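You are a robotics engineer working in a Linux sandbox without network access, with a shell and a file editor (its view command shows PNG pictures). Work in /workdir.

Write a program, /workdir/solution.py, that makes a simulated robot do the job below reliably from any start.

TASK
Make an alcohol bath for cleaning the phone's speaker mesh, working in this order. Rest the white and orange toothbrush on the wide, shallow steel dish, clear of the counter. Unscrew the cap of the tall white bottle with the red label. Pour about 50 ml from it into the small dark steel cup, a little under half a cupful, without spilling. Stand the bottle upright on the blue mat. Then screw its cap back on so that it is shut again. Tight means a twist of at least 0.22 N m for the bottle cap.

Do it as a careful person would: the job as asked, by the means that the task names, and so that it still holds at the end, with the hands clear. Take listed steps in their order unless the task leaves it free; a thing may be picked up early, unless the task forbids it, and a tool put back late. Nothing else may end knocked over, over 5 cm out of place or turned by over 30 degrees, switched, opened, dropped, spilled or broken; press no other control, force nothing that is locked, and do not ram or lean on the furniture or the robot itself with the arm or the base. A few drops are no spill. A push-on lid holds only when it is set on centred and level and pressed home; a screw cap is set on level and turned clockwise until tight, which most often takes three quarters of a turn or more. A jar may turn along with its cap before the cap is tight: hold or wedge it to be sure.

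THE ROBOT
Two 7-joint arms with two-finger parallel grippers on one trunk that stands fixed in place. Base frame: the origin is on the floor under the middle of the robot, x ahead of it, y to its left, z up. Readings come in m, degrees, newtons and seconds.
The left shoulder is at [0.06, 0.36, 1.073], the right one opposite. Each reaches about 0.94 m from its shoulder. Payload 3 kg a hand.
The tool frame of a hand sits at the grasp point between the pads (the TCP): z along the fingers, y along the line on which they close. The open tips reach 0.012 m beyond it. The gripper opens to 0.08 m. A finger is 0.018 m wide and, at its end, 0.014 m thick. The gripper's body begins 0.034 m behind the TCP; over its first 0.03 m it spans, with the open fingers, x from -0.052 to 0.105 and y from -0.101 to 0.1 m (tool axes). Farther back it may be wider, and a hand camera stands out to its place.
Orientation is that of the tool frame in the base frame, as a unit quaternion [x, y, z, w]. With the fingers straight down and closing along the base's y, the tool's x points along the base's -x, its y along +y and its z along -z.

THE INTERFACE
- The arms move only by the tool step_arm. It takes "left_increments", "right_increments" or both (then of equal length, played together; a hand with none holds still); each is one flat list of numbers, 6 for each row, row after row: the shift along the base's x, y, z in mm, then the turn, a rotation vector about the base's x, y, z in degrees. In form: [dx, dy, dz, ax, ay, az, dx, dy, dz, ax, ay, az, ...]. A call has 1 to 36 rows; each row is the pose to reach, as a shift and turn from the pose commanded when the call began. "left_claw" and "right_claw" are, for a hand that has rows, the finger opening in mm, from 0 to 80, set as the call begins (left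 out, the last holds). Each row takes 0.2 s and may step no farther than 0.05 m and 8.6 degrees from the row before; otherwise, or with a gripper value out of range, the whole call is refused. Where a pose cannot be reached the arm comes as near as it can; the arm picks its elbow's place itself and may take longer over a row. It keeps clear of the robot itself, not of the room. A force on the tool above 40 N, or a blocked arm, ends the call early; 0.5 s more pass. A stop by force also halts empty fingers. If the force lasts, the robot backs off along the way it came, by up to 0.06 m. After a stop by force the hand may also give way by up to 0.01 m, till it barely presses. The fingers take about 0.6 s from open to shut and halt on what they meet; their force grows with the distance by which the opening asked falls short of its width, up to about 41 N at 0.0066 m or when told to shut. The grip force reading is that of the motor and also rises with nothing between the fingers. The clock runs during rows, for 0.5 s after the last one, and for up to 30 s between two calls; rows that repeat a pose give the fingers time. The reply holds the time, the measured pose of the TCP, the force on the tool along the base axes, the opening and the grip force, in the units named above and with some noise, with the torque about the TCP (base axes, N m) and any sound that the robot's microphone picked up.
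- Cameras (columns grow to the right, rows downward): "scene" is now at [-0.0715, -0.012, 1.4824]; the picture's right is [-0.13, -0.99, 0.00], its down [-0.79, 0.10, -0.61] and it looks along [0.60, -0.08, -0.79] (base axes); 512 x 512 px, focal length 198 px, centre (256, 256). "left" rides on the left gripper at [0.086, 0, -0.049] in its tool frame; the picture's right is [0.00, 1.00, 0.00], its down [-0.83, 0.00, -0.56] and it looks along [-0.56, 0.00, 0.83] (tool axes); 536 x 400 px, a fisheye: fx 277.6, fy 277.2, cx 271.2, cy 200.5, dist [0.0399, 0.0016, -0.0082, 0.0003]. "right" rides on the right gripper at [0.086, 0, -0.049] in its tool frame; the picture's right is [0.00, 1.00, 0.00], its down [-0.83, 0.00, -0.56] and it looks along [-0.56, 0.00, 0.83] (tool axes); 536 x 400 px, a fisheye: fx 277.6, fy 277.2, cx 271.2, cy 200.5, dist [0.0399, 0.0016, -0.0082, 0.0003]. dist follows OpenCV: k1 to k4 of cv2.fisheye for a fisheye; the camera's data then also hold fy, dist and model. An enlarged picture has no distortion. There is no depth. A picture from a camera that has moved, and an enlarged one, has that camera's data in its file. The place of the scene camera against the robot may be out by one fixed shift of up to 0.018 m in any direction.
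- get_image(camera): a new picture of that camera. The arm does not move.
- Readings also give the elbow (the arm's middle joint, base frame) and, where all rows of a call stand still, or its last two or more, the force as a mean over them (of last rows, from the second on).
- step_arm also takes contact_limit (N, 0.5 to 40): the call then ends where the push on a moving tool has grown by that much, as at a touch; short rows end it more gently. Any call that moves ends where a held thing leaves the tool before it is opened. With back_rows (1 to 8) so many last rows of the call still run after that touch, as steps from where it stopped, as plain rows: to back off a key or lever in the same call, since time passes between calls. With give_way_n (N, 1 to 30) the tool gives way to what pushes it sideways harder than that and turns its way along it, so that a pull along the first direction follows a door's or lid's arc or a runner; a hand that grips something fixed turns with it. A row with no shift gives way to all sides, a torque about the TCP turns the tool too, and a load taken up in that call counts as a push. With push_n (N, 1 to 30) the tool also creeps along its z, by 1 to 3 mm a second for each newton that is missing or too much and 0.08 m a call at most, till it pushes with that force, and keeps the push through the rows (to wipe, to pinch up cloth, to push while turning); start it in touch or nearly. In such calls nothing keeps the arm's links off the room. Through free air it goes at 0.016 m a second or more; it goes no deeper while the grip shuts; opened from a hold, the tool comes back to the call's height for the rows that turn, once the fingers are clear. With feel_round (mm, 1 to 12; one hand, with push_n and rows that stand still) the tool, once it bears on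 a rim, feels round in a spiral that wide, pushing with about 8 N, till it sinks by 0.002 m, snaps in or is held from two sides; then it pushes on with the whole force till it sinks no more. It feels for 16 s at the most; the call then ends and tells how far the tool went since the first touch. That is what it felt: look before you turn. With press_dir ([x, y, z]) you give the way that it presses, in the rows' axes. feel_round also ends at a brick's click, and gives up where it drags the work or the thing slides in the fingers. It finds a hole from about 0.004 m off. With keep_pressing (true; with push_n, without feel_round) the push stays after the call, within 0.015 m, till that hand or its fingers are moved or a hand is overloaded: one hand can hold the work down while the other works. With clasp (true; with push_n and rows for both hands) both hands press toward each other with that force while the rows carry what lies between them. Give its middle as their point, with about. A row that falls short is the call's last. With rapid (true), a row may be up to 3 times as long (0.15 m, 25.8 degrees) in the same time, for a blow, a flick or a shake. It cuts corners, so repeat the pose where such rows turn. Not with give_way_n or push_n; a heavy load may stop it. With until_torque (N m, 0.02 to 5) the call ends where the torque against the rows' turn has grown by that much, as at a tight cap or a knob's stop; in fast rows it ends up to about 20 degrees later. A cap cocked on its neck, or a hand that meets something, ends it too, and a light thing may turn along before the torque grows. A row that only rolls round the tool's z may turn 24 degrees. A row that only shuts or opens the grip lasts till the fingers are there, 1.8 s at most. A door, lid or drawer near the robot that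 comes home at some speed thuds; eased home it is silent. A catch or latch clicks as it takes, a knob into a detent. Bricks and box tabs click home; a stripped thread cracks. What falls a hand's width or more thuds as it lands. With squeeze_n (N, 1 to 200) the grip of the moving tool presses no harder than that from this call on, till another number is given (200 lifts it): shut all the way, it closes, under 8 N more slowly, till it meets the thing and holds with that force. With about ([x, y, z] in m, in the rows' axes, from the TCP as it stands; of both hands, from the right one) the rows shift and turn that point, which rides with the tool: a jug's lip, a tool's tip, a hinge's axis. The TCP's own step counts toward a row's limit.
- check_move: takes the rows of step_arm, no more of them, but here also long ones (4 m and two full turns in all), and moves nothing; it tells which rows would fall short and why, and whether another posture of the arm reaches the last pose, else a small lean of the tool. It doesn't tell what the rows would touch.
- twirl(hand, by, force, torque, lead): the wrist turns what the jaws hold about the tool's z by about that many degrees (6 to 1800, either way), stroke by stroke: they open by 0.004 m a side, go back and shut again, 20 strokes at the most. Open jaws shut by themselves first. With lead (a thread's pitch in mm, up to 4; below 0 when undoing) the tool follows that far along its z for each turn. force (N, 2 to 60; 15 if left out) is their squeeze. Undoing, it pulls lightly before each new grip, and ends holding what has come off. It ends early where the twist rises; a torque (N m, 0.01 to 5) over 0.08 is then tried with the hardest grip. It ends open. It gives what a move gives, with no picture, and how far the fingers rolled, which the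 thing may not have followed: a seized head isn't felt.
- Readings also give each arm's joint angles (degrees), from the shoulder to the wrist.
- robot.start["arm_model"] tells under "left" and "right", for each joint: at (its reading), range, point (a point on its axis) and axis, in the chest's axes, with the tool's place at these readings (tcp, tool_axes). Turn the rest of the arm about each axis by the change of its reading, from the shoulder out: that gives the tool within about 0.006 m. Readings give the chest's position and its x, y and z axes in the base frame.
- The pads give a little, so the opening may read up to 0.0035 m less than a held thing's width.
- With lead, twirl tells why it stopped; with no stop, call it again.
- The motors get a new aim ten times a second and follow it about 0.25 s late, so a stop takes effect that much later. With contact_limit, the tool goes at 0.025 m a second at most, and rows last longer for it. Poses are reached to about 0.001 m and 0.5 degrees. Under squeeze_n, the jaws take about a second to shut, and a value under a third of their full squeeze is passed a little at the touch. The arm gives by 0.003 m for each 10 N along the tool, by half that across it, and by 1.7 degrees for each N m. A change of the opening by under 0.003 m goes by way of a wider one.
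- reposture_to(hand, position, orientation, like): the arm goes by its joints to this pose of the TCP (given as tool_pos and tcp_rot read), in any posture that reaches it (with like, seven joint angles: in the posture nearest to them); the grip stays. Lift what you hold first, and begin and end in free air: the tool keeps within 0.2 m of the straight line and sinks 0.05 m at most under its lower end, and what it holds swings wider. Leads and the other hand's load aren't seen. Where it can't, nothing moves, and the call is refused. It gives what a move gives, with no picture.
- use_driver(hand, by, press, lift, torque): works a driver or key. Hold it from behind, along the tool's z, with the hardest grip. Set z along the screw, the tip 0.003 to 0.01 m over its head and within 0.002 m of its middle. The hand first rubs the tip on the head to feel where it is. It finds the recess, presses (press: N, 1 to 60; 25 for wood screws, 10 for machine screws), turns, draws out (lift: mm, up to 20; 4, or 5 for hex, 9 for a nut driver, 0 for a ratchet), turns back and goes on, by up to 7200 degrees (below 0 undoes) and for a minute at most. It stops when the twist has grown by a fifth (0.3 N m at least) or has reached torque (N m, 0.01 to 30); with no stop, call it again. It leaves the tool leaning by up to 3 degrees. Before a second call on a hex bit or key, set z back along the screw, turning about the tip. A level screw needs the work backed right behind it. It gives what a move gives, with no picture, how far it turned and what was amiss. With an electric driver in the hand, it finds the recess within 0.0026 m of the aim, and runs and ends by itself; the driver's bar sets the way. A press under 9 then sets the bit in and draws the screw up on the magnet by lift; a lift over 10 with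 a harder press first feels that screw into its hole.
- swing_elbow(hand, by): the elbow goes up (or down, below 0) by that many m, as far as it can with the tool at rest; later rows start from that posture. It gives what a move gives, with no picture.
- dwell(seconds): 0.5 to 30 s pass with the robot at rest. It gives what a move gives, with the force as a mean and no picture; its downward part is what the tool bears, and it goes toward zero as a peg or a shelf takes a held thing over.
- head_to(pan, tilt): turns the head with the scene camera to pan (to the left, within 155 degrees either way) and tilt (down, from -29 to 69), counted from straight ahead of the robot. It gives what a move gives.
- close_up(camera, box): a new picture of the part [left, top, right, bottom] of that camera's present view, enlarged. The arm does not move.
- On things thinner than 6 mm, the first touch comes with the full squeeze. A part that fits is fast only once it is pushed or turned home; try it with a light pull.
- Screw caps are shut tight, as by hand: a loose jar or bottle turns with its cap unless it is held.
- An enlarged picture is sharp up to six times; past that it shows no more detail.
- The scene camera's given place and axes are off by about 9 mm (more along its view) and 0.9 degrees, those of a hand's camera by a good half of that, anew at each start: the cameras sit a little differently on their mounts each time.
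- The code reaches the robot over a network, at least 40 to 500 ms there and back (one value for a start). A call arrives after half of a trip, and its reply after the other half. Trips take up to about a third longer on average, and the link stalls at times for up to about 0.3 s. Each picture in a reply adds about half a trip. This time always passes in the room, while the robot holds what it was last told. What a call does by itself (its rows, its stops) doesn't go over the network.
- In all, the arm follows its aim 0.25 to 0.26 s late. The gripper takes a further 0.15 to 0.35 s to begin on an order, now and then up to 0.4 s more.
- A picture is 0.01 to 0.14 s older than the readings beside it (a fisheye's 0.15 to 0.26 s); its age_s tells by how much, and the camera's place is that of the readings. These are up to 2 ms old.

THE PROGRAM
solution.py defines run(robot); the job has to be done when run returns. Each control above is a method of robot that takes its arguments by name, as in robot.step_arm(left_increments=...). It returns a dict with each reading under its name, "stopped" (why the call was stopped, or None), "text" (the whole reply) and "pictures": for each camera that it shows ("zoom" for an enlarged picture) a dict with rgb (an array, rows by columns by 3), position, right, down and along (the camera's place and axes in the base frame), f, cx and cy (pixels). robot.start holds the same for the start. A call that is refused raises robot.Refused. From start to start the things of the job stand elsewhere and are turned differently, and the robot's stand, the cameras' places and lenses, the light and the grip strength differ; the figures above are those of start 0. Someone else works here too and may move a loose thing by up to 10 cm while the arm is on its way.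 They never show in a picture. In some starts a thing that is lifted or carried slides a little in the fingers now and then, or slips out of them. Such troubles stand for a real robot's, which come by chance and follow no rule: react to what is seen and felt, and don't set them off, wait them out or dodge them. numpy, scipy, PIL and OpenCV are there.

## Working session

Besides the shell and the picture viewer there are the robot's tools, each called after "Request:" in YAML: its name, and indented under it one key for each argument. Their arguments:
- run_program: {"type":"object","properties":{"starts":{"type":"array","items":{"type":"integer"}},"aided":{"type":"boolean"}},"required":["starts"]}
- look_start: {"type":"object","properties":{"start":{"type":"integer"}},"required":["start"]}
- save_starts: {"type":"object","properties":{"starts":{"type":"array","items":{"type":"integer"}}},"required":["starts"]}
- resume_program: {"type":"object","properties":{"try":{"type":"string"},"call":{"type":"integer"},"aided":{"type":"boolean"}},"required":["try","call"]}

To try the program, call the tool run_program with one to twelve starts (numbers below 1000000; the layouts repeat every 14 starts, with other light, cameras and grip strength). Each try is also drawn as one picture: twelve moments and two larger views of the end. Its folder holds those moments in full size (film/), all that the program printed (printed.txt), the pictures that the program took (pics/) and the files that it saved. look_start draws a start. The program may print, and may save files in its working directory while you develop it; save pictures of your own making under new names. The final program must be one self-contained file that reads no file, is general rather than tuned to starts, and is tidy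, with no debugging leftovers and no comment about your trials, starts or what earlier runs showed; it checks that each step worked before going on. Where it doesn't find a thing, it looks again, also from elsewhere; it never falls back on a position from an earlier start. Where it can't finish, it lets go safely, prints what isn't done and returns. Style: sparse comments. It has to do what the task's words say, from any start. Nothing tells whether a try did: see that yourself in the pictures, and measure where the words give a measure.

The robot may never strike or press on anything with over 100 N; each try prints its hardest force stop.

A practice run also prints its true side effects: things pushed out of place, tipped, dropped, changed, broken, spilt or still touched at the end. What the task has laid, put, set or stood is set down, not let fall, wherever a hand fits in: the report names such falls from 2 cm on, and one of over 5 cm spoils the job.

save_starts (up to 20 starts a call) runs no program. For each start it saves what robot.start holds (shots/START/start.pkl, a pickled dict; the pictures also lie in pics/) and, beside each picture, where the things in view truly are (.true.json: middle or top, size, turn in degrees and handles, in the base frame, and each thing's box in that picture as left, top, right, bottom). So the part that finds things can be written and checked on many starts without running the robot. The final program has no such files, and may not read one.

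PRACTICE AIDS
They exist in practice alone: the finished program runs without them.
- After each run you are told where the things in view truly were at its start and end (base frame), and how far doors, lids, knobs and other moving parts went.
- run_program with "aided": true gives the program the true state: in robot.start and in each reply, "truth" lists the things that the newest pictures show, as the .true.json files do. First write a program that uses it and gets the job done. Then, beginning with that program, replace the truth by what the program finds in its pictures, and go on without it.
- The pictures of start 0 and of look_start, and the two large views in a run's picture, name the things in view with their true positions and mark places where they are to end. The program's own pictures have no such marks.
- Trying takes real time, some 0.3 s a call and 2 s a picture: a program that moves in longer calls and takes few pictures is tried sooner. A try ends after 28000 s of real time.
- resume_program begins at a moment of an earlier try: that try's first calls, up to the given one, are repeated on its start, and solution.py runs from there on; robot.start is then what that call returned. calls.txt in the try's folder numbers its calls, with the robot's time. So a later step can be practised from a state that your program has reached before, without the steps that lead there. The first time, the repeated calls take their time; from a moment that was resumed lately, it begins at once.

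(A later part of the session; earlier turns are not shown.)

```bash
cd /workdir && sed -n 421,900p dev/p6_job.py
```

```text
        self.go('right', self.pour_grip(60, 0.02), self.pour_grip(0, 0.03), step=0.01, spin=4)
        self.check_bottle()

    def aim(self, tilt):
        """Tips the bottle to just short of pouring, checking cup and mouth on the way."""
        aside = 0.03
        for _ in range(6):
            if not self.watch_cup():
                aside = min(aside + 0.06, 0.15)
                self.carry(self.beside_cup(aside), POUR_YAW)
                continue
            self.carry(self.beside_cup(), POUR_YAW)
            if not self.read_cup():
                continue
            self.go('right', self.pour_grip(tilt - 12, 0.02), spin=4)
            self.check_bottle()
            if self.find_mouth() and self.read_cup():
                self.go('right', self.pour_grip(tilt), step=0.008, spin=2)
                self.trim('right', *self.pour_grip(tilt))
                view = self.read_cup()
                if self.on_aim(view):
                    return view
            self.tip_up()
        raise Trouble('the bottle could not be brought over the cup')

    def tip(self, tilt):
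        self.call('step_arm', right_increments=self.rows('right', [self.pour_grip(tilt)]))

    def gauge(self, view, empty):
        return cup_volume(empty, far_wall(view, self.place['cup'] + CUP_H * UP))

    def run_out(self, tilt, empty, full):
        """Tips on by small steps till the cup holds the dose; the weight guards against a misread level."""
        weights, levels = [], []
        while tilt < 110:
            weights.append(self.wait(1))
            view = self.read_cup()
            if not self.on_aim(view):
                break
            ml = max(self.gauge(view, empty), (full - np.mean(weights[-4:])) / ML_WEIGHT - 20 - 20 / len(weights))
            levels.append(ml)
            gain = np.clip(ml - levels[max(len(levels) - 2, 0)], 0, 8)
            if ml + gain >= DOSE:
                break
            if len(levels) > 1 and gain < 2:
                tilt += 1.5 if ml < 4 else 0.5
                self.tip(tilt)
                levels = levels[-1:] if ml < 4 else []
        self.tip(tilt - 6)
        return tilt

    def pour(self):
        self.park()
        self.lift(OVER_CUP)
        for spot in self.behind_cup() + [self.beside_cup()]:
            self.carry(spot, POUR_YAW)
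        tilt = float(np.interp(self.wait(5), [2.6, 5], [81, 40]))
        empty = far_wall(self.aim(tilt), self.place['cup'] + CUP_H * UP)
        full = (self.wait(30) + self.wait(30)) / 2
        for _ in range(5):
            tilt = self.run_out(tilt, empty, full)
            felt = (full - self.wait(30)) / ML_WEIGHT
            view = self.read_cup()
            if not self.on_aim(view):
                self.tip_up()
                view = self.aim(tilt - 6)
            seen = self.gauge(view, empty)
            self.poured = seen if abs(seen - felt) < 15 else felt
            if self.poured > DOSE - 5:
                break
            self.tip(tilt)
        self.tip_up()
        if abs(self.poured - DOSE) > 15:
            raise Trouble(f'the cup holds about {self.poured:.0f} ml')

    # The mat

    def mat_spot(self):
        self.park()
        self.refind('left', 'mat')
        grid, inside = self.blue
        points = grid.points(self.level)
        worth = np.minimum(inside, 0.055) - 0.15 * np.linalg.norm(points - self.place['mat'], axis=-1)
        worth += 0.5 * np.minimum(np.linalg.norm(points - self.place['dish'], axis=-1), 0.2)
        return grid.peaks(worth, self.level + MAT_H / 2, 1, 0.01)[0][0]

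    def stand_bottle(self):
        spot = self.mat_spot()
        for stage in self.behind_cup()[::-1]:
            self.carry(stage, POUR_YAW)
        self.carry(spot + 0.035 * UP, MAT_YAW)
        self.set_down(spot)

    def seat_cap(self, mouth):
        """Lowers the cap over the neck, feeling round for it if it lands on the rim."""
        r, rim = fingers_down(-120), mouth + (CAP_H - CAP_GRIP) * UP
        self.go('left', (mouth + 0.055 * UP, r), (rim + 0.008 * UP, r), step=0.02)
        for _ in range(5):
            self.trim('left', rim + 0.006 * UP, r)
            self.follow('left', [(rim - 0.014 * UP, r)], step=0.001, contact_limit=3)
            if self.pose('left')[0][2] > rim[2] - 0.007:
                self.call('step_arm', left_increments=[0] * 12, push_n=5, feel_round=4)
            if self.pose('left')[0][2] < rim[2] - 0.007:
                break
        self.grip('left', 44)

    def shut_bottle(self):
        self.go('left', (self.place['bottle'] + 0.28 * UP, None))
        mouth = self.find_top(BOTTLE_H, MOUTH_R, 'rise')
        if mouth is None:
            raise Trouble('the mouth was not found')
        self.seat_cap(mouth)
        shut = mouth + (CAP_TOP - BOTTLE_H) * UP
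        self.follow('left', [(shut + (0.002 - CAP_GRIP) * UP, None)], step=0.002, contact_limit=3)
        for _ in range(3):
            reply = self.call('twirl', hand='left', by=1080, force=30, torque=0.35, lead=PITCH)
            if 'torque asked' in (reply['stopped'] or ''):
                break
        else:
            raise Trouble(f'the cap did not come tight ({reply["stopped"]})')
        self.grip('left', 55)
        self.go('left', (self.pose('left')[0] + 0.05 * UP, None), step=0.01)
        top = self.find_top(CAP_TOP, CAP_R, 'fall')
        if top is None or top[2] > shut[2] + 0.003:
            raise Trouble('the cap does not sit home')
        self.park()
        self.back_out(0.07)
        if not self.glance('left', 'bottle') and not self.glance('right', 'bottle'):
            self.seek('left', 'bottle')
        if flat_distance(self.place['bottle'], top) > 0.03:
            raise Trouble('the bottle did not stay in its place')

    # Giving up

    def free_right(self):
        if self.holds_bottle():
            self.park()
            if self.pose('right')[1][2, 0] < 0.98:
                self.tip_up()
            if self.held_foot()[2] > self.level + 0.012:
                self.carry(self.place['bottle'] + OVER_CUP * UP, self.yaw)
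                self.set_down(self.place['bottle'])
        if self.pose('right')[0][2] < self.level + 0.2:
            self.back_out(0.07)

    def free_left(self):
        if self.state['left_finger_force'] > 10 and self.width('left') > 0.003:
            self.park()
            spot = self.place['mat'] + [-0.04, 0.11, 0]
            self.go('left', (spot + 0.28 * UP, fingers_down(-90)), (spot + 0.05 * UP, None), step=0.025)
            self.follow('left', [(spot, None)], step=0.002, contact_limit=3)
        self.grip('left', 55)
        self.park()

    def let_go(self):
        """Sets down what is held and clears the hands."""
        for free in (self.free_right, self.free_left):
            try:
                free()
            except (Trouble, self.robot.Refused) as trouble:
                print(f'A hand could not be cleared: {trouble}.')


def run(robot):
    job = Job(robot)
    steps = [('finding the things', job.survey),
             ('resting the toothbrush on the dish', job.lay_brush),
             ('opening the bottle', job.open_bottle),
             ('pouring 50 ml into the cup', job.pour),
             ('standing the bottle on the mat', job.stand_bottle),
             ('shutting the bottle', job.shut_bottle)]
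    for i, (_, step) in enumerate(steps):
        try:
            step()
        except (Trouble, robot.Refused) as trouble:
            job.let_go()
            print(f'Stopped: {trouble}. Not done: {", ".join(name for name, _ in steps[i:])}.')
            return
    print(f'Done: the cup holds about {job.poured:.0f} ml.')
```

```bash
cd /workdir && cat dev/p2_view.py dev/p4_fit.py
```

```text
class View:
    """A picture with its camera; `mount` is the camera's error (shift, rotation vector) in its own axes."""

    def __init__(self, picture, hand, mount):
        self.data, self.hand = picture, hand
        self.rgb = picture['rgb'].astype(np.float32)
        self.f = np.array([picture['f'], picture.get('fy', picture['f'])])
        self.centre = np.array([picture['cx'], picture['cy']]) - 0.5
        self.dist = picture['dist'] if picture.get('model') == 'fisheye' else None
        self.remount(mount)

    def remount(self, mount):
        u, _, vt = np.linalg.svd(np.column_stack([self.data[k] for k in ('right', 'down', 'along')]))
        self.eye = self.data['position'] + u @ vt @ mount[:3]
        self.axes = u @ vt @ Rotation.from_rotvec(mount[3:]).as_matrix()

    def _warp(self, t):
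        k = self.dist
        return t * (1 + t**2 * (k[0] + t**2 * (k[1] + t**2 * (k[2] + t**2 * k[3]))))

    def project(self, points):
        c = (np.asarray(points, float) - self.eye) @ self.axes
        if self.dist is None:
            scale = 1 / np.maximum(c[..., 2], 1e-6)
        else:
            r = np.hypot(c[..., 0], c[..., 1]) + 1e-12
            scale = self._warp(np.minimum(np.arctan2(r, c[..., 2]), 1.5)) / r
        return c[..., :2] * scale[..., None] * self.f + self.centre

    def rays(self, pixels):
        n = (np.asarray(pixels, float) - self.centre) / self.f
        if self.dist is not None:
            d = np.linalg.norm(n, axis=-1, keepdims=True) + 1e-12
            t = d
            for _ in range(6):
                t = t * d / self._warp(t)
            n = n * np.tan(t) / d
        return unit(np.concatenate([n, np.ones_like(n[..., :1])], -1)) @ self.axes.T

    def covers(self, pixels, fingers=True):
        """False outside the picture and where the hand's own fingers may be."""
        h, w = self.rgb.shape[:2]
        x, y = pixels[..., 0], pixels[..., 1]
        inside = (x > 1) & (x < w - 2) & (y > 1) & (y < h - 2)
        if self.dist is not None:
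            inside &= (y < 255) | ((y < 345) & (abs(x - self.centre[0]) < 75)) | (not fingers)
            inside &= np.linalg.norm((pixels - self.centre) / self.f, axis=-1) < 1.03
        return inside

    def sample(self, pixels, image=None):
        image = self.rgb if image is None else image
        p = np.clip(pixels, -10, 2000).astype(np.float32).reshape(-1, pixels.shape[-2], 2)
        out = cv2.remap(image, p[..., 0], p[..., 1], cv2.INTER_LINEAR, borderMode=cv2.BORDER_REPLICATE)
        return out.reshape(pixels.shape[:-1] + image.shape[2:])

    def plan(self, grid, z, fingers=True):
        """The picture laid flat on the level z, and where that is valid."""
        pixels = self.project(grid.points(z))
        return self.sample(pixels), self.covers(pixels, fingers)


class Grid:
    """A level raster: rows along x, columns along y."""

    def __init__(self, low, high, step):
        self.low, self.step = np.array(low[:2], float), step
        self.shape = tuple(np.ceil((np.array(high[:2]) - self.low) / step).astype(int))

    @classmethod
    def around(cls, point, reach, step):
        return cls(np.array(point[:2]) - reach, np.array(point[:2]) + reach, step)

    def place(self, cells, z):
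        xy = self.low + np.asarray(cells, float) * self.step
        return np.concatenate([xy, np.full_like(xy[..., :1], z)], -1)

    def points(self, z):
        return self.place(np.moveaxis(np.indices(self.shape), 0, -1), z)

    def peaks(self, score, z, count, apart):
        score, found = score.copy(), []
        for _ in range(count):
            cell = np.unravel_index(np.argmax(score), score.shape)
            found.append((self.place(cell, z), float(score[cell])))
            cv2.circle(score, (int(cell[1]), int(cell[0])), int(apart / self.step), -1e3, -1)
        return found


def blur(image, sigma):
    return cv2.GaussianBlur(image, (0, 0), sigma)


def texture(view, grid, z, sigma):
    image, valid = view.plan(grid, z)
    grey = np.sqrt(image.mean(2) + 4)
    return blur(grey, 0.8) - blur(grey, sigma), valid


def counter_level(views, middle):
    """The level at which the views agree best."""
    grid = Grid.around(middle, 0.25, 0.004)

    def agreement(z):
        maps = [texture(v, grid, z, 4) for v in views]
        maps = [np.clip(t, -1, 1) * valid for t, valid in maps]
        return sum((a * b).sum() for i, a in enumerate(maps) for b in maps[:i])
    return max(np.arange(0.70, 0.90, 0.008), key=agreement)


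def calibrate(views, middle, level):
    """The camera's mount error and the counter's level, from patches seen in several views."""
    grid, half, search = Grid.around(middle, 0.33, 0.00125), 10, 14
    mount = np.zeros(6)
    for _ in range(2):
        maps = [texture(v, grid, level, 5) for v in views]
        usable = [ndimage.minimum_filter(valid, 2 * half + 9, mode='constant') for _, valid in maps]
        mask = usable[0].astype(np.uint8)
        edge = half + search + 1
        mask[:edge], mask[-edge:], mask[:, :edge], mask[:, -edge:] = 0, 0, 0, 0
        corners = cv2.goodFeaturesToTrack(maps[0][0], 400, 0.004, 9, mask=mask, blockSize=9)
        tracks = []
        for c, r in corners.reshape(-1, 2).astype(int):
            patch = maps[0][0][r - half:r + half + 1, c - half:c + half + 1]
            track = np.full((len(views), 2), np.nan)
            track[0] = r, c
            for i in range(1, len(views)):
                window = maps[i][0][r - edge + 1:r + edge, c - edge + 1:c + edge]
                match = cv2.matchTemplate(window, patch, cv2.TM_CCOEFF_NORMED)
                a, b = np.unravel_index(np.argmax(match), match.shape)
                if usable[i][r, c] and match[a, b] > 0.8 and 0 < min(a, b) and max(a, b) < 2 * search:
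                    track[i] = (r + a - search + crest(*match[a - 1:a + 2, b]),
                                c + b - search + crest(*match[a, b - 1:b + 2]))
            if np.isfinite(track[:, 0]).sum() >= 3:
                tracks.append(track)
        if len(tracks) < 25:
            return None
        tracks = np.array(tracks)
        seen = np.isfinite(tracks[..., 0])
        cells = np.where(seen[..., None], tracks, tracks[:, :1])
        pixels = [v.project(grid.place(cells[:, i], level)) for i, v in enumerate(views)]

        def meet(m):
            for v in views:
                v.remount(m)
            rays = np.stack([v.rays(p) for v, p in zip(views, pixels)], 1)
            across = (np.eye(3) - rays[..., None] * rays[..., None, :]) * seen[..., None, None]
            eyes = np.array([v.eye for v in views])
            points = np.linalg.solve(across.sum(1), np.einsum('nvij,vj->ni', across, eyes)[..., None])[..., 0]
            return points, np.einsum('nvij,nvj->nvi', across, points[:, None] - eyes)

        def misses(m):
            return np.r_[meet(m)[1][seen].ravel() * 1000, m[:3] * 20, m[3:] * 10]
        mount = least_squares(misses, mount, loss='cauchy', f_scale=0.25, x_scale=0.005).x
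        points, miss = meet(mount)
        good = np.linalg.norm(miss, axis=2).max(1) < 0.0009
        if good.sum() < max(20, 0.3 * len(good)):
            return None
        level = float(np.percentile(points[good, 2], 20))
    return mount, level


def crest(a, b, c):
    """Offset of the top of the parabola through three neighbours."""
    return np.clip(0.5 * (a - c) / np.minimum(a - 2 * b + c, -1e-9), -1, 1)


WALL_HEIGHTS = np.arange(0.047, 0.001, -0.00025)


def trace(view, image, points, outward, reach, feature):
    """Rays to the feature that lies within `reach` of each point, along `outward`, and its strength.

    The feature is 'fall' (darker outward), 'rise' or 'line' (thin and bright).
    """
    offsets = np.linspace(-reach, reach, 41)
    pixels = view.project(points[:, None] + offsets[:, None] * outward[:, None])
    step = np.linalg.norm(pixels[:, -1] - pixels[:, 0], axis=1, keepdims=True) / 40 + 1e-6
    along = unit(pixels[:, -1] - pixels[:, 0] + 1e-9)[:, None]
    if feature == 'line':
        response = view.sample(pixels, image) - np.maximum(*(view.sample(pixels + k * along, image) for k in (-4, 4)))
    else:
        response = view.sample(pixels - 1.2 * along, image) - view.sample(pixels + 1.2 * along, image)
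        response = response if feature == 'fall' else -response
    response = response * (1 - 0.5 * (offsets / reach) ** 2)
    best = np.clip(np.argmax(response, 1), 1, 39)
    rows = np.arange(len(points))
    shift = crest(*(response[rows, best + k] for k in (-1, 0, 1)))
    found = pixels[rows, best] + along[:, 0] * step * shift[:, None]
    h, w = image.shape
    inside = (found > 3).all(1) & (found < [w - 4, h - 4]).all(1)
    return view.rays(found), response[rows, best] * inside


def spokes(axis, count):
    u = unit(np.cross(axis, [1, 0, 0] if abs(axis[0]) < 0.8 else [0, 1, 0]))
    angles = np.linspace(0, 2 * np.pi, count, endpoint=False)[:, None]
    return np.cos(angles) * u + np.sin(angles) * np.cross(axis, u)


def fit_ring(view, centre, radius, feature, reach, axis=UP, moves=np.eye(3)):
    """The centre of a ring, free to shift along `moves`, and the share of the ring that was seen."""
    out, centre, share = spokes(axis, 120), np.array(centre, float), 0.0
    image = np.log(blur(view.rgb.mean(2), 1.0) + 15)
    for span in (reach, reach / 2, 0.0008, 0.0006):
        rays, strength = trace(view, image, centre + radius * out, out, span, feature)
        rays = rays[strength > 0.03]
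        if len(rays) < 30:
            return centre, 0.0

        def misses(shift):
            c = centre + shift @ moves - view.eye
            return (np.linalg.norm(rays * (c @ axis) / (rays @ axis)[:, None] - c, axis=1) - radius) * 1000
        shift = least_squares(lambda x: np.r_[misses(x), 200 * x], np.zeros(len(moves)),
                              loss='soft_l1', f_scale=0.1, x_scale=0.001).x
        share = float(np.sum(abs(misses(shift)) < 0.2 + 10 * radius)) / len(out)
        centre = centre + shift @ moves
    return centre, share


def find_ring(view, centre, radius, feature, reach, axis=UP, moves=np.eye(3)):
    """Like `fit_ring`, for a ring that may lie up to `reach` away along the first two moves."""
    steps = np.arange(-reach, reach + 1e-6, 0.0005)
    centres = centre + np.stack(np.meshgrid(steps, steps), -1).reshape(-1, 2) @ moves[:2]
    out, image = spokes(axis, 32), np.log(blur(view.rgb.mean(2), 1.5) + 15)
    inner, on, outer = (view.sample(view.project(centres[:, None] + (radius + d) * out), image)
                        for d in (-0.0008, 0, 0.0008))
    response = {'fall': inner - outer, 'rise': outer - inner, 'line': on - np.maximum(inner, outer)}[feature]
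    best = centres[np.argmax(np.clip(response, -0.15, 0.15).sum(1))]
    return fit_ring(view, best, radius, feature, 0.0015, axis, moves)


def flanks(eye, foot, axis, heights, radii, slopes=0.0):
    """Points on both outlines of a round body, as seen from `eye`, and the way out at each."""
    offset = eye - foot
    rise = offset @ axis
    toward = offset - rise * axis
    far = np.linalg.norm(toward)
    cosine = np.clip((radii - slopes * (heights - rise)) / far, -1, 1)[:, None]
    out = np.vstack([(cosine * toward + side * np.sqrt(1 - cosine**2) * np.cross(axis, toward)) / far
                     for side in (-1, 1)])
    return foot + np.tile(heights, 2)[:, None] * axis + np.tile(radii, 2)[:, None] * out, out


def fit_bottle(views, foot):
    """The foot of the standing bottle from its flanks, and the share of the worse flank that was seen."""
    heights = np.linspace(0.012, 0.13, 40)
    images = [whiteness(v) for v in views]
    foot, share = np.array(foot, float), 0.0
    for span in (0.009, 0.004, 0.002):
        traces = [trace(v, image, *flanks(v.eye, foot, UP, heights, np.full(40, BOTTLE_R)), span, 'fall')
                  for v, image in zip(views, images)]
        strong = np.array([strength > 0.06 for _, strength in traces])
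        if strong.sum() < 16:
            return foot, 0.0

        def misses(xy):
            return np.array([abs(unit(np.cross(rays, UP))[:, :2] @ (xy - v.eye[:2])) - BOTTLE_R
                             for v, (rays, _) in zip(views, traces)])
        foot[:2] = least_squares(lambda xy: np.r_[misses(xy)[strong] * 1000, (xy - foot[:2]) * 30], foot[:2],
                                 loss='soft_l1', f_scale=0.3, x_scale=0.001).x
        share = float((strong & (abs(misses(foot[:2])) < 0.001)).reshape(-1, 2, 40).mean((0, 2)).min())
    return foot, share


def far_wall(view, rim):
    """The cup's far inner wall, unrolled; rows are WALL_HEIGHTS."""
    around = np.array([heading(bearing(rim - view.eye) + a) for a in np.arange(-32, 33)])
    h = WALL_HEIGHTS[:, None, None]
    points = rim + (h - CUP_H) * UP + (CUP_FLOOR_R + CUP_TAPER * (h - CUP_FLOOR)) * around
    return np.log(view.sample(view.project(points)) + 10)


def cup_volume(empty, wall):
    """Millilitres under the highest line at which the wall differs from the empty cup's."""
    change = np.median(wall - empty, axis=1)
    upper = ndimage.uniform_filter1d(change, 4, axis=0, origin=1)
    edge = np.linalg.norm(upper[5:] - upper[:-5], axis=1)
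    rows = np.flatnonzero(edge > 0.05)
    if len(rows) == 0:
        return 0.0
    depth = max(WALL_HEIGHTS[rows[0] + np.argmax(edge[rows[0]:rows[0] + 6]) + 1] - CUP_FLOOR, 0)
    return float(np.pi * (CUP_FLOOR_R + CUP_TAPER * depth / 2) ** 2 * depth * 1e6)


def fit_grip(view, p, r):
    """The held bottle's foot in the tool frame, from the outline of its shoulder, and the match (0 to 1)."""
    heights = np.linspace(0.112, 0.182, 36)
    radii = np.interp(heights, *PROFILE)
    slopes = np.gradient(radii, heights)
    image = np.log(blur(view.rgb, 1.5) + 15)

    def match(grip, depth):
        foot = p + r @ [-grip, 0, depth]
        pixels = [view.project(flanks(view.eye, foot, r[:, 0], heights, radii + d, slopes)[0])
                  for d in (-0.0036, -0.0012, 0.0012)]
        seen = view.covers(pixels[2], fingers=False)
        deep, inner, outer = (view.sample(x, image) for x in pixels)
        edge = np.linalg.norm(inner - outer, axis=-1) - 2 * np.linalg.norm(inner - deep, axis=-1)
        return float(np.sum(np.clip(edge / 0.3, -0.5, 1) * seen) / max(seen.sum(), 30))
    score, grip, depth = max((match(grip, depth), grip, depth)
                             for grip in np.arange(0.065, 0.155, 0.001) for depth in np.arange(0, 0.02, 0.001))
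    return np.array([-grip, 0, depth]), score
```

```bash
cd /workdir && cat dev/p3_find.py dev/log.py dev/stages.py dev/t11.py dev/tools.py sum.sh lg.sh res.sh; ls; ls runs 2>/dev/null | tail -20
```

```text
def ring_map(view, grid, z, radius):
    """How well the edges on the level z follow a circle round each cell (0 to 1), and the share in view."""
    image, valid = view.plan(grid, z, fingers=False)
    grey = blur(np.log(image.mean(2) + 15), 0.8)
    gr, gc = np.gradient(grey)
    slope = (gr + 1j * gc) ** 2
    slope = slope / (abs(slope) + 0.015 ** 2) * valid
    n = int(radius / grid.step) + 5
    offset = np.add.outer(np.arange(-n, n + 1), 1j * np.arange(-n, n + 1))
    ring = np.exp(-0.5 * ((abs(offset) - radius / grid.step) / 1.2) ** 2)
    ring /= ring.sum()
    wave = ring * np.exp(2j * np.angle(offset))

    def sweep(a, kernel):
        return cv2.filter2D(a.astype(np.float32), -1, kernel.astype(np.float32), borderType=cv2.BORDER_CONSTANT)
    return sweep(slope.real, wave.real) + sweep(slope.imag, wave.imag), sweep(valid, ring)


def find_rings(views, grid, z, radius, count=3):
    maps = [ring_map(v, grid, z, radius) for v in views]
    score = sum(m for m, _ in maps) / np.maximum(sum(s for _, s in maps), 0.5 * len(views) + 0.3)
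    return grid.peaks(score, z, count, radius)


def whiteness(view):
    return np.log(blur(0.6 * view.rgb.min(2) + 0.4 * view.rgb.max(2), 0.7) + 15)


def find_bottle(views, grid, level):
    """The foot whose two flanks best part something white from something darker, and how well (0 to 1)."""
    feet, total, count = grid.points(level), 0, 0
    for view in views:
        white = whiteness(view)
        lit = np.median(white) + 0.35
        away = (feet - view.eye) * [1, 1, 0]
        far = np.maximum(np.linalg.norm(away, axis=-1, keepdims=True), 1e-6)
        sine = np.minimum(BOTTLE_R / far, 1)
        for side in (-1, 1):
            out = (side * np.sqrt(1 - sine**2) * np.cross(away, UP) - sine * away) / far
            for h in np.arange(0.015, 0.14, 0.02):
                inner, outer = (view.project(feet + h * UP + r * out) for r in (BOTTLE_R - 0.007, BOTTLE_R + 0.007))
                seen = view.covers(inner) & view.covers(outer) & (sine[..., 0] < 0.7)
                a, b = view.sample(inner, white), view.sample(outer, white)
                total = total + seen * np.clip(np.minimum(a - b, 2 * (a - lit)) / 0.5, -0.5, 1)
                count = count + seen
    return grid.peaks(total / np.maximum(count, 7 * len(views) + 4), level, 1, BOTTLE_R)[0]


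def colours(image):
    """Soft masks of the mat's blue, the brush's orange, and white."""
    r, g, b = np.moveaxis(image + 8, -1, 0)
    top, low = image.max(-1) + 8, image.min(-1) + 8
    blue = (np.minimum(g, b) > 1.45 * r) & (g > 0.6 * b) & (b > 0.75 * g) & (g > 60)
    hue = (g - b) / np.maximum(r - b, 1)
    orange = np.clip((r / b - 1.3) / 0.5, 0, 1) * (hue > 0.24) * (hue < 0.62) * (r > 80)
    white = np.clip((low / top - 0.6) / 0.15, 0, 1) * np.clip((low - 75) / 40, 0, 1)
    return blue, orange.astype(np.float32), white.astype(np.float32)


def mean_plan(views, grid, z, feature):
    plans = [v.plan(grid, z) for v in views]
    return sum(feature(image) * valid for image, valid in plans) / np.maximum(sum(valid for _, valid in plans), 1)


def find_brush(views, grid, level):
    """The brush's middle, the way to its tail and the match (0 to 1): orange tail, orange and white waist, white neck."""
    z = level + 0.011
    orange = mean_plan(views, grid, z, lambda image: colours(image)[1]).astype(np.float32)
    white = mean_plan(views, grid, z, lambda image: colours(image)[2]).astype(np.float32)
    body = np.minimum(orange + white, 1)
    n = int(0.1 / grid.step)
    offset = np.moveaxis(np.indices((2 * n + 1, 2 * n + 1)) - n, 0, -1) * grid.step

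    def match(angle):
        along, across = offset @ heading(angle)[:2], abs(offset @ heading(angle + 90)[:2])

        def mean(image, start, end, inner, outer):
            kernel = ((along > start) & (along < end) & (across >= inner) & (across < outer)).astype(np.float32)
            return cv2.filter2D(image, -1, kernel / kernel.sum(), borderType=cv2.BORDER_CONSTANT)
        line = mean(body, -0.085, 0.09, 0, 0.005) - mean(body, -0.085, 0.09, 0.011, 0.018)
        tail = mean(orange, 0.04, 0.085, 0, 0.005) - mean(orange, -0.085, -0.04, 0, 0.005)
        neck = np.minimum(mean(white, -0.07, -0.04, 0, 0.005), mean(white, 0.01, 0.035, 0, 0.005))
        return grid.peaks(np.minimum(line * 0.7 + tail * 0.3, 3 * np.minimum(tail, neck)), z, 1, 0.01)[0] + (angle,)
    middle, score, angle = max((match(a) for a in range(0, 360, 6)), key=lambda m: m[1])

    offset = (grid.points(z) - middle)[..., :2]
    along, across = offset @ heading(angle)[:2], offset @ heading(angle + 90)[:2]
    near = (abs(along) < 0.085) & (abs(across) < 0.012) & (body > 0.4)
    patch = orange * (along > 0.028) * (along < 0.11) * (abs(across) < 0.012)
    if near.sum() < 30 or patch.sum() < 10:
        return middle, heading(angle), 0.0
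    axis = np.linalg.svd(offset[near] - offset[near].mean(0), full_matrices=False)[2][0]
    axis *= np.sign(axis @ heading(angle)[:2])
    waist = np.tensordot(patch, offset) @ axis / patch.sum() - BRUSH_PATCH
    beside = offset[near & (abs(offset @ axis - waist) < 0.02)]
    if len(beside) == 0:
        return middle, heading(angle), 0.0
    centre = beside.mean(0) + axis * (waist - beside.mean(0) @ axis)
    return middle + np.r_[centre, 0], np.r_[axis, 0], score


def orange_in_dish(views, dish):
    """The area and the height of the orange on which the views agree within the dish's rim."""
    grid = Grid.around(dish, DISH_R, 0.0015)
    inside = np.linalg.norm(grid.points(dish[2]) - dish, axis=-1) < DISH_R - 0.005

    def area(height):
        masks = [colours(v.plan(grid, dish[2] + height)[0])[1] for v in views]
        return float((np.min(masks, 0) * inside).sum()) * grid.step**2
    return max((area(height), height) for height in np.arange(0.005, 0.1, 0.005))


def find_mat(views, grid, level):
    """The mat's outline, and for each cell how far it lies inside bare blue."""
    blue = mean_plan(views, grid, level + MAT_H, lambda image: colours(image)[0]) > 0.5
    labels, count = ndimage.label(ndimage.binary_closing(blue, iterations=1))
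    if count == 0:
        return None
    mat = labels == 1 + np.argmax(np.bincount(labels.ravel())[1:])
    if mat.sum() * grid.step**2 < 0.02:
        return None
    outline = cv2.convexHull(np.argwhere(mat).astype(np.int32))[:, 0]
    return grid.place(outline, level), ndimage.distance_transform_edt(mat) * grid.step


def clutter_map(views, grid, level):
    """The share of things other than bare counter under a bottle that stands on each cell."""
    plans = [v.plan(grid, level) for v in views]
    stack = np.array([np.where(valid[..., None], np.log(blur(image, 1) + 10), np.nan) for image, valid in plans])
    seen = np.isfinite(stack[..., 0]).any(0)
    bare = np.nanmedian(stack, axis=(1, 2), keepdims=True)
    change = np.nan_to_num(stack - bare, nan=9)
    shade = change.mean(-1)
    tint = np.linalg.norm(change - shade[..., None], axis=-1)
    odd = (np.maximum(abs(shade - 0.1) / 0.45, tint / 0.13).min(0) > 1) | ~seen
    n = int((BOTTLE_R + 0.012) / grid.step)
    disc = cv2.getStructuringElement(cv2.MORPH_ELLIPSE, (2 * n + 1, 2 * n + 1)).astype(np.float32)
    return cv2.filter2D(odd.astype(np.float32), -1, disc / disc.sum())


def depth_in(grid, points):
    """How far each cell lies inside the points' convex hull; below zero outside."""
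    faces = ConvexHull(points[:, :2]).equations
    return -(grid.points(0)[..., :2] @ faces[:, :2].T + faces[:, 2]).max(-1)


import functools, traceback, time
np.set_printoptions(precision=4, suppress=True, linewidth=220)
LOG = {'n': 0, 'truth': {}}
NAMES = {'brush': 'toothbrush', 'dish': 'steel parts dish', 'bottle': 'alcohol bottle', 'cup': 'steel rinse cup', 'mat': 'silicone repair mat', 'cap': 'bottle cap'}
def short(x):
    if isinstance(x, np.ndarray): return str(x.round(4)) if x.size < 8 else 'arr'
    if isinstance(x, (tuple, list)): return '(' + ','.join(short(v) for v in x[:6]) + ')'
    if isinstance(x, (float, np.floating)): return f'{x:.4f}'
    return str(x)[:60]
def true(name):
    t = LOG['truth'].get(NAMES[name]); return None if t is None else (t.get('centre'), t.get('tilt'), t.get('yaw'))
def logged(name):
    f = globals()[name]
    def g(*a, **k):
        r = f(*a, **k); print(f'   [{LOG["n"]}] {name}', short(r)); return r
    globals()[name] = g
for n in ['calibrate', 'find_brush', 'find_rings', 'find_bottle', 'fit_bottle', 'find_ring', 'cup_volume', 'orange_in_dish', 'fit_grip'] + globals().get('MORE_LOGS', []):
    if n in globals(): logged(n)
_call = Rig.call
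def call(self, name, **a):
    r = _call(self, name, **a); LOG['n'] += 1
    for t in r.get('truth') or []:
        o = LOG.setdefault('shown', {}).get(t['name'])
        if t['name'] in NAMES.values() and (o is None or np.linalg.norm(np.array(o['centre']) - t['centre']) > 0.0015):
            LOG['shown'][t['name']] = t
            if o: print('   TRUE', t['name'], t['centre'], 'tilt', t.get('tilt'))
        LOG['truth'][t['name']] = t
    if name == 'get_image':
        h = a['camera']; p, R = self.pose(h); 0 and print('   CAM', h, ((r['pictures'][h]['position'] - p) @ R * 1000).round(1), ((r['pictures'][h]['position'] - p - R @ CAMERA) * 1000).round(1))
    if 'left_tool_pos' in r:
        hands = [h for h in ('left', 'right') if a.get('hand') == h or h + '_increments' in a]
        for h in hands:
            print(f'{LOG["n"]} {r["clock"]:.0f}s {name} {h[0]}', r[h + '_tool_pos'], 'q', [round(x) for x in r[h + '_joint angles']], 'F', r[h + '_force'], 'w', r[h + '_gripper_width'], r['stopped'] or '')
        if name == 'twirl' or 'feel_round' in a: print('   TEXT', r['text'].split('head pan')[-1].replace('\n', ' | '))
        if name == 'dwell': print(f'{LOG["n"]} dwell', a['seconds'], r['right_mean force'], r['left_mean force'])
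        snd = [l for l in r['text'].split('\n') if re.search('sound|thud|click|crack|hear', l, re.I)]
        if snd: print('   SOUND', snd)
    return r
import re
Rig.call = call
_spot = Bench.spot
def spot(self, name, *a):
    r = _spot(self, name, *a); t = true(name)
    print(f'  SPOT {name}', r, short(self.place.get(name)), 'true', t, 'ERR', None if not (t and r) else ((self.place[name][:2] - t[0][:2]) * 1000).round(1)); return r
Bench.spot = spot
def method_logged(name):
    f = getattr(Job, name)
    def g(self, *a, **k):
        print(f'>> {name}', short(a)); r = f(self, *a, **k); print(f'<< {name}', short(r)); return r
    setattr(Job, name, g)
for n in [k for k, v in vars(Job).items() if callable(v) and not k.startswith('_') and k not in
          ('side_grip', 'cup_in_way', 'easy_yaw', 'brush_grip', 'dish_grip', 'held_foot', 'holds_bottle', 'holds_cap', 'pour_grip', 'check_bottle', 'read_cup', 'on_aim', 'gauge', 'beside_cup', 'behind_cup')] + ['seek']:
    method_logged(n)

_check = Job.check_bottle
def check(self):
    _check(self); t = LOG['truth'].get('alcohol bottle'); p, r = self.pose('right')
    if t: print(f'   GRIP {self.grip_height:.3f} true {0.093 + (p - t["centre"]) @ r[:, 0]:.3f}')
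Job.check_bottle = check
import base64, pickle, sys
STAGES = ['survey', 'lay_brush', 'open_bottle', 'pour', 'stand_bottle', 'shut_bottle']
SKIP = ('robot', 'state', 'lens', 'views', 'blue', 'outline')
def run(robot):
    first = 0
    if 'RESUME' in globals():
        first, LOG['n'], saved = pickle.loads(base64.b64decode(RESUME))
        st = dict(robot.dwell(seconds=1)); st['pictures'] = {h: robot.get_image(camera=h)['pictures'][h] for h in ('left', 'right')}
        LOG['n'] += 3; robot.start = st
        job = Job(robot); vars(job).update(saved)
    else:
        for t in robot.start.get('truth') or []: LOG['truth'][t['name']] = t
        job = Job(robot)
    try:
        for i in range(first, globals().get('LAST', len(STAGES))):
            print('STATE', i, LOG['n'], base64.b64encode(pickle.dumps((i, LOG['n'], {k: v for k, v in vars(job).items() if k not in SKIP}))).decode())
            getattr(job, STAGES[i])()
        print('ALL DONE', true('cap'), true('bottle'), 'poured', job.poured)
    except Exception:
        traceback.print_exc(file=sys.stdout)
    print('=' * 3000)
import sys; sys.path.insert(0,'dev')
from tools import *
g=lib('p1','p2','p3','p4'); globals().update(g)
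ims=[]
for run,idx in [('017_start13',[-22,-21,-17,-15,-13]),('017_start4',[-15,-14,-13,-8]),('016_start8',[-14,-13,-6])]:
  txt=open(f'runs/{run}/printed.txt').read()
  m=re.findall(r'calibrate \(\[(.*?)\]',txt); mount=np.array(m[-1].split(),float)
  P=[d for d in pics(run,'right') if abs(d['along'][2])<0.7]
  P=[d for d in P]
  keep=[]
  for d in P:
    if not keep or np.linalg.norm(keep[-1]['position']-d['position'])>0.002: keep.append(d)
  for d in keep[2:8]:
    v=View(d,'right',mount); A=np.column_stack([d[k] for k in ('right','down','along')]); C=np.array([[0,1,0],[-0.829,0,-0.559],[-0.559,0,0.829]]).T
    r=A@C.T; p=d['position']-r@CAMERA
    t=time.time(); res=fit_grip(v,p,r); print(run,res,round(time.time()-t,2))
    h=np.linspace(0.1,0.186,60); R=np.interp(h,*PROFILE); im=d['rgb'][:,:,::-1].copy()
    for x,y in v.project(flanks(v.eye,p+r@res[0],r[:,0],h,R,np.gradient(R,h))[0]): cv2.circle(im,(int(x),int(y)),3,(0,0,255),-1)
    ims.append(cv2.resize(im,None,fx=.5,fy=.5))
cv2.imwrite('v/a.png',np.vstack([np.hstack(ims[i:i+6]) for i in range(0,len(ims),6)]))
import json,glob,cv2,numpy as np,os,re,sys,time
np.set_printoptions(precision=4,suppress=True,linewidth=200)
def load(f):
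    d=json.load(open(f[:-4]+'.json')); d={k:(np.array(v) if isinstance(v,list) else v) for k,v in d.items()}
    d['rgb']=cv2.imread(f)[:,:,::-1].copy(); return d
def pics(run,cam): return [load(f) for f in sorted(glob.glob(f'/workdir/runs/{run}/pics/*_{cam}.png'))]
def truth(s):
    T={}
    for c in ['scene','left','right']:
        for t in json.load(open(f'/workdir/shots/{s%14}/pics/000_{c}.true.json'))['things']: T[t['name']]=t
    return T
def lib(*parts):
    g={}
    exec(compile(''.join(open(f).read() for f in sorted(glob.glob('/workdir/dev/p[0-9]_*.py')) if not parts or os.path.basename(f)[:2] in parts),'sol','exec'),g); return g
#!/bin/bash
# sum.sh RUNPREFIX : short account of each try
for d in /workdir/runs/$1*; do echo "## $(basename $d)"; grep -E "^ALL DONE|^POURED|Trouble|Refused|Error|SOUND|fell short|^>> (seek|tip_up|aim|take_bottle|pick_brush|seat_cap|fetch|put_brush)|left the|blocked|slipp|above 40|TEXT" $d/printed.txt | sed 's/, tilt: \[[^]]*\] |//; s/; the commanded.*//; s/^>> //; s/ ()//; /ALL DONE/!s/ (\[.*//; s/ALL DONE.*poured/DONE/; s/TEXT//; s/fingers rolled: //; s/| strokes.*stopped://; s/it has come off its thread and is still held/off/; s/the twist at the wrist rose to the torque asked for/tight/; s/stopped in row 2 (left hand): it sank and bears again, or is held from two sides/sank/; s/  */ /g' | cut -c1-${W:-150} | tr '\n' ';' ; echo; grep GRIP $d/printed.txt | awk '{a=int($2*1000);b=int($4*1000); if ((a-pa)^2>9||(b-pb)^2>9) {printf "%d/%d ", a, b; pa=a; pb=b}}'; grep TRUE $d/printed.txt | grep 'dish\|cup\|mat' | tr '\n' ';'; echo; done
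#!/bin/bash
# lg.sh RUN from [to]
sed -n "/$2/,/${3:-=====}/p" /workdir/runs/$1/printed.txt | grep -v "^STATE\|^====\|TEXT" | cut -c1-${W:-170}
#!/bin/bash
# res.sh RUN STAGE extra files...
cd /workdir; L=$(grep "^STATE $2 " runs/$1/printed.txt); echo "RESUME = '$(echo $L | cut -d' ' -f4)'" > dev/resume.py; echo "call $(echo $L | cut -d' ' -f3)"; shift; shift
./mk.sh dev/log.py "$@" dev/resume.py dev/stages.py
dev
lg.sh
mk.sh
pics
res.sh
runs
shots
show_truth.py
solution.py
start0
sum.sh
v
010_start0
011_start0
012_start0
013_start0
014_start1
014_start2
014_start3
014_start5
015_start2
016_start2
016_start4
016_start6
016_start7
016_start8
017_start10
017_start11
017_start12
017_start13
017_start4
017_start9
```

```bash
cd /workdir && ./lg.sh 017_start13 '>> open_bottle' | head -150
```

```text
>> open_bottle ()
>> take_bottle ()
   [42] find_rings (([ 0.5234 -0.447   0.8525],0.7613),([ 0.3884 -0.3855  0.8525],0.3617),([ 0.4304 -0.3045  0.8525],0.3213),([ 0.4904 -0.5085  0.8525],0.3209))
   [43] find_ring ([ 0.5224 -0.448   0.8525],1.0000)
  SPOT cup True [ 0.5224 -0.448   0.8005] true ([0.521, -0.449, 0.826], 0, 175.0) ERR [1.4 1. ]
   [44] fit_bottle ([ 0.4959 -0.191   0.8005],1.0000)
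  SPOT bottle True [ 0.4959 -0.191   0.8005] true ([0.495, -0.188, 0.893], 0, 132.0) ERR [ 0.9 -3. ]
45 81s reposture_to r [0.4342, -0.2976, 1.0707] q [-15, -35, 1, 166, 85, 66, 53] F [-0.3, 0.1, 0.0] w 0.08 
47 dwell 1 [0.0, 0.04, -0.02] [-0.09, -0.04, 0.12]
   [48] fit_bottle ([ 0.494  -0.1907  0.8005],0.9750)
  SPOT bottle True [ 0.494  -0.1907  0.8005] true ([0.495, -0.188, 0.893], 0, 132.0) ERR [-1.  -2.7]
49 86s step_arm r [0.432, -0.2969, 0.876] q [-16, 20, -7, 157, 98, 92, 4] F [-0.9, 0.9, 1.0] w 0.08 
51 dwell 1 [-0.05, 0.19, -0.14] [-0.14, -0.13, -0.14]
   [52] fit_bottle ([ 0.4939 -0.1913  0.8005],0.7250)
  SPOT bottle True [ 0.4939 -0.1913  0.8005] true ([0.495, -0.188, 0.893], 0, 132.0) ERR [-1.1 -3.3]
53 89s step_arm r [0.4611, -0.2497, 0.8751] q [-12, 21, -1, 155, 107, 89, 4] F [-0.1, -0.1, -0.5] w 0.08 
55 dwell 1 [-0.27, -0.05, 0.01] [-0.26, 0.18, -0.01]
   [56] fit_bottle ([ 0.4947 -0.1902  0.8005],0.8500)
  SPOT bottle True [ 0.4947 -0.1902  0.8005] true ([0.495, -0.188, 0.893], 0, 132.0) ERR [-0.3 -2.2]
57 93s step_arm r [0.4657, -0.2415, 0.8751] q [-11, 21, 0, 155, 109, 89, 4] F [-0.1, 0.0, -0.1] w 0.08 
58 96s step_arm r [0.492, -0.1933, 0.8755] q [-7, 22, 5, 151, 118, 85, 5] F [0.7, 0.0, -0.1] w 0.08 
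>> close_on_bottle ()
59 98s step_arm r [0.492, -0.1933, 0.8756] q [-7, 22, 5, 151, 117, 85, 5] F [-0.3, 0.0, 0.6] w 0.0715 
<< close_on_bottle True
<< take_bottle None
>> work_spot ()
<< work_spot ([ 0.485  -0.135   0.8005],50)
>> lift (0.0300)
   TRUE alcohol bottle [0.497, -0.187, 0.923] tilt 0
   TRUE bottle cap [0.497, -0.187, 1.01] tilt 0
60 100s step_arm r [0.4941, -0.1918, 0.9053] q [-7, 16, 6, 153, 118, 83, 9] F [0.1, -1.2, -2.3] w 0.0715 
62 dwell 1 [0.02, -0.09, -2.26] [0.04, 0.12, 0.0]
   [63] fit_grip (0.0740,0.6644)
   GRIP 0.075 true 0.075
<< lift None
>> carry ([ 0.485  -0.135   0.8305],50)
   TRUE alcohol bottle [0.487, -0.134, 0.923] tilt 1
   TRUE bottle cap [0.486, -0.133, 1.01] tilt 1
64 106s step_arm r [0.4835, -0.1386, 0.9058] q [-1, 14, 14, 158, 142, 81, 2] F [-0.3, 0.5, -1.9] w 0.0715 
66 dwell 1 [-0.05, 0.19, -2.47] [0.01, -0.14, 0.01]
   [67] fit_grip (0.0750,0.6578)
   GRIP 0.075 true 0.076
<< carry None
>> set_down ([ 0.485  -0.135   0.8005])
   TRUE alcohol bottle [0.487, -0.132, 0.893] tilt 0
   TRUE bottle cap [0.486, -0.131, 0.98] tilt 0
68 112s step_arm r [0.4827, -0.1365, 0.8758] q [-1, 21, 13, 156, 141, 84, -1] F [-0.1, -0.2, 0.3] w 0.0715 stopped in row 18 (right hand): the force on the tool changed b
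69 dwell 1 [0.37, -0.22, -0.29] [0.15, -0.13, 0.08]
70 115s step_arm r [0.4828, -0.1366, 0.8758] q [-1, 21, 12, 155, 140, 84, -1] F [-0.4, 0.2, 0.3] w 0.0801 
71 116s step_arm r [0.483, -0.1366, 0.8759] q [-1, 21, 13, 156, 141, 84, -1] F [-0.2, 1.2, 0.0] w 0.0801 
>> close_on_bottle ()
72 118s step_arm r [0.483, -0.1366, 0.8759] q [-1, 21, 13, 156, 141, 84, -1] F [-0.4, -1.3, 1.0] w 0.0711 
<< close_on_bottle True
<< set_down None
73 123s step_arm l [0.4859, -0.1352, 1.081] q [14, 23, 42, 92, -16, 71, -110] F [0.2, 0.7, -0.2] w 0.0501 
>> find_top (0.1890,0.0164,fall)
74 125s step_arm l [0.4836, -0.1343, 1.044] q [10, 26, 47, 96, -21, 67, -148] F [-0.3, 0.3, -0.7] w 0.0501 
   [75] find_ring ([ 0.4871 -0.1321  0.9893],1.0000)
76 131s step_arm l [0.4851, -0.1335, 1.0436] q [28, 21, 24, 97, -9, 64, 3] F [-0.2, 0.0, -0.4] w 0.0501 
77 133s step_arm l [0.4846, -0.1351, 1.0456] q [31, 20, 21, 96, -8, 65, 25] F [0.0, 0.6, -0.1] w 0.0501 
   [78] find_ring ([ 0.4867 -0.1314  0.9896],0.9667)
<< find_top [ 0.4869 -0.1317  0.9895]
79 134s step_arm l [0.4869, -0.1318, 1.0096] q [31, 22, 21, 99, -9, 60, 25] F [0.5, -0.1, 0.1] w 0.0501 
80 138s step_arm l [0.4869, -0.1324, 0.9854] q [31, 24, 20, 100, -10, 58, 25] F [-0.2, -0.8, 0.0] w 0.0501 
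   TRUE bottle cap [0.487, -0.132, 0.988] tilt 0
81 178s twirl l [0.4872, -0.1315, 0.9943] q [42, 22, 8, 100, -3, 58, 101] F [-1.5, 0.1, 0.0] w 0.0323 it has come off its thread and is still held
   TRUE bottle cap [0.487, -0.132, 1.039] tilt 0
82 181s step_arm l [0.4872, -0.1313, 1.0451] q [42, 19, 8, 97, -2, 64, 101] F [0.4, 0.4, -0.4] w 0.0323 
>> find_top (0.1860,0.0123,rise)
   TRUE bottle cap [0.485, -0.135, 1.035] tilt 0
83 185s step_arm l [0.485, -0.1348, 1.0413] q [34, 20, 18, 97, -6, 64, 24] F [0.0, -0.4, 0.0] w 0.0323 
   [84] find_ring ([ 0.488  -0.1317  0.9856],1.0000)
85 191s step_arm l [0.4845, -0.1348, 1.0411] q [16, 24, 39, 96, -16, 66, -129] F [-0.3, 0.7, -0.1] w 0.0323 
86 192s step_arm l [0.4849, -0.1346, 1.0416] q [13, 25, 43, 96, -18, 66, -149] F [-1.1, 1.2, -0.6] w 0.0323 
   [87] find_ring ([ 0.4862 -0.1319  0.9853],1.0000)
<< find_top [ 0.4871 -0.1318  0.9854]
<< open_bottle None
>> pour ()
>> park ()
   TRUE bottle cap [0.545, 0.221, 1.118] tilt 11
88 198s step_arm l [0.5455, 0.2193, 1.1235] q [-7, -4, 25, 113, -5, 80, -34] F [-0.2, -0.4, 0.4] w 0.0323 
   TRUE bottle cap [0.545, 0.225, 1.118] tilt 12
89 200s step_arm l [0.5464, 0.2242, 1.1243] q [-7, -3, 25, 112, -5, 81, -31] F [-1.2, 0.0, -0.7] w 0.0323 
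<< park None
>> lift (0.0620)
   TRUE alcohol bottle [0.491, -0.128, 0.897] tilt 0
90 203s step_arm r [0.4826, -0.1372, 0.9372] q [-1, 7, 15, 160, 144, 78, 7] F [-0.3, -1.1, -2.2] w 0.0714 
92 dwell 1 [-0.1, -0.17, -2.38] [-0.06, -0.06, -0.09]
   [93] fit_grip (0.1320,0.1270)
   GRIP 0.075 true 0.133
<< lift None
>> carry ([ 0.5941 -0.3457  0.8625],40)
   TRUE alcohol bottle [0.584, -0.305, 0.898] tilt 1
94 215s step_arm r [0.5741, -0.3127, 0.9384] q [-13, 13, 2, 149, 127, 79, 14] F [-0.3, -0.4, -2.1] w 0.0714 
96 dwell 1 [-0.32, 0.04, -2.45] [-0.05, 0.0, -0.04]
   [97] fit_grip (0.1300,0.1374)
   GRIP 0.075 true 0.133
   TRUE alcohol bottle [0.602, -0.34, 0.897] tilt 0
98 220s step_arm r [0.5918, -0.3482, 0.9375] q [-15, 16, -1, 145, 123, 80, 17] F [0.3, 0.7, 0.1] w 0.0714 
100 dwell 1 [-0.34, 0.91, -0.26] [0.05, -0.09, -0.25]
   [101] fit_grip (0.1320,0.1863)
   GRIP 0.075 true 0.134
<< carry None
>> carry ([ 0.6474 -0.448   0.8625],40)
   TRUE alcohol bottle [0.654, -0.442, 0.897] tilt 1
102 228s step_arm r [0.6448, -0.4503, 0.9373] q [-20, 24, -6, 130, 113, 81, 25] F [-0.3, -0.1, -1.8] w 0.0714 
104 dwell 1 [-0.06, 0.18, -2.44] [0.06, 0.1, 0.09]
   [105] fit_grip (0.1320,0.1348)
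   GRIP 0.075 true 0.133
<< carry None
>> carry ([ 0.6149 -0.5584  0.8625],40)
   TRUE alcohol bottle [0.623, -0.552, 0.896] tilt 1
106 236s step_arm r [0.6136, -0.5604, 0.9368] q [-28, 28, -12, 124, 103, 89, 29] F [0.0, -0.1, -1.8] w 0.0714 
108 dwell 1 [0.1, 0.06, -2.5] [0.02, -0.18, 0.18]
   [109] fit_grip (0.1320,0.1062)
   GRIP 0.075 true 0.134
<< carry None
110 dwell 5 [0.05, 0.08, -2.48] [-0.04, 0.1, -0.06]
>> aim (81.0000)
>> watch_cup ()
   TRUE bottle cap [0.495, -0.251, 1.156] tilt 29
111 247s step_arm l [0.4945, -0.2481, 1.1617] q [19, 26, 41, 86, -5, 49, -26] F [-0.1, -0.1, 0.7] w 0.0323 
   [112] find_ring ([ 0.5212 -0.4472  0.8525],0.9833)
<< watch_cup True
>> carry ([ 0.6138 -0.5575  0.8625],40)
   TRUE alcohol bottle [0.621, -0.551, 0.897] tilt 1
113 248s step_arm r [0.6117, -0.559, 0.9374] q [-28, 28, -12, 124, 102, 89, 28] F [0.2, 0.1, -2.1] w 0.0714 
115 dwell 1 [0.22, -0.11, -2.58] [0.15, 0.01, 0.03]
   [116] fit_grip (0.1300,0.1322)
   GRIP 0.075 true 0.134
<< carry None
   [117] find_ring ([ 0.5213 -0.4475  0.8525],0.9750)
   TRUE alcohol bottle [0.639, -0.573, 0.917] tilt 69
118 256s step_arm r [0.6047, -0.5518, 0.9309] q [-27, 28, -13, 126, 103, 90, -42] F [-0.4, 0.9, -2.0] w 0.0714 
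120 dwell 1 [0.02, 0.17, -2.21] [0.24, 0.11, -0.03]
   [121] fit_grip (0.0910,0.0614)
   GRIP 0.075 true 0.134
>> find_mouth ()
   [122] find_ring ([ 0.5524 -0.4439  0.9759],0.3833)
<< find_mouth False
>> tip_up ()
   TRUE alcohol bottle [0.622, -0.552, 0.895] tilt 1
123 264s step_arm r [0.612, -0.5603, 0.9361] q [-28, 29, -12, 124, 103, 90, 28] F [1.0, -0.2, -1.6] w 0.0714 
125 dwell 1 [0.14, -0.2, -2.2] [-0.21, 0.08, -0.02]
   [126] fit_grip (0.1320,0.2010)
   GRIP 0.075 true 0.134
<< tip_up None
>> watch_cup ()
   TRUE bottle cap [0.493, -0.252, 1.155] tilt 28
127 267s step_arm l [0.4927, -0.2492, 1.1612] q [19, 26, 41, 85, -5, 49, -26] F [-0.7, -0.3, -0.3] w 0.0323 
```

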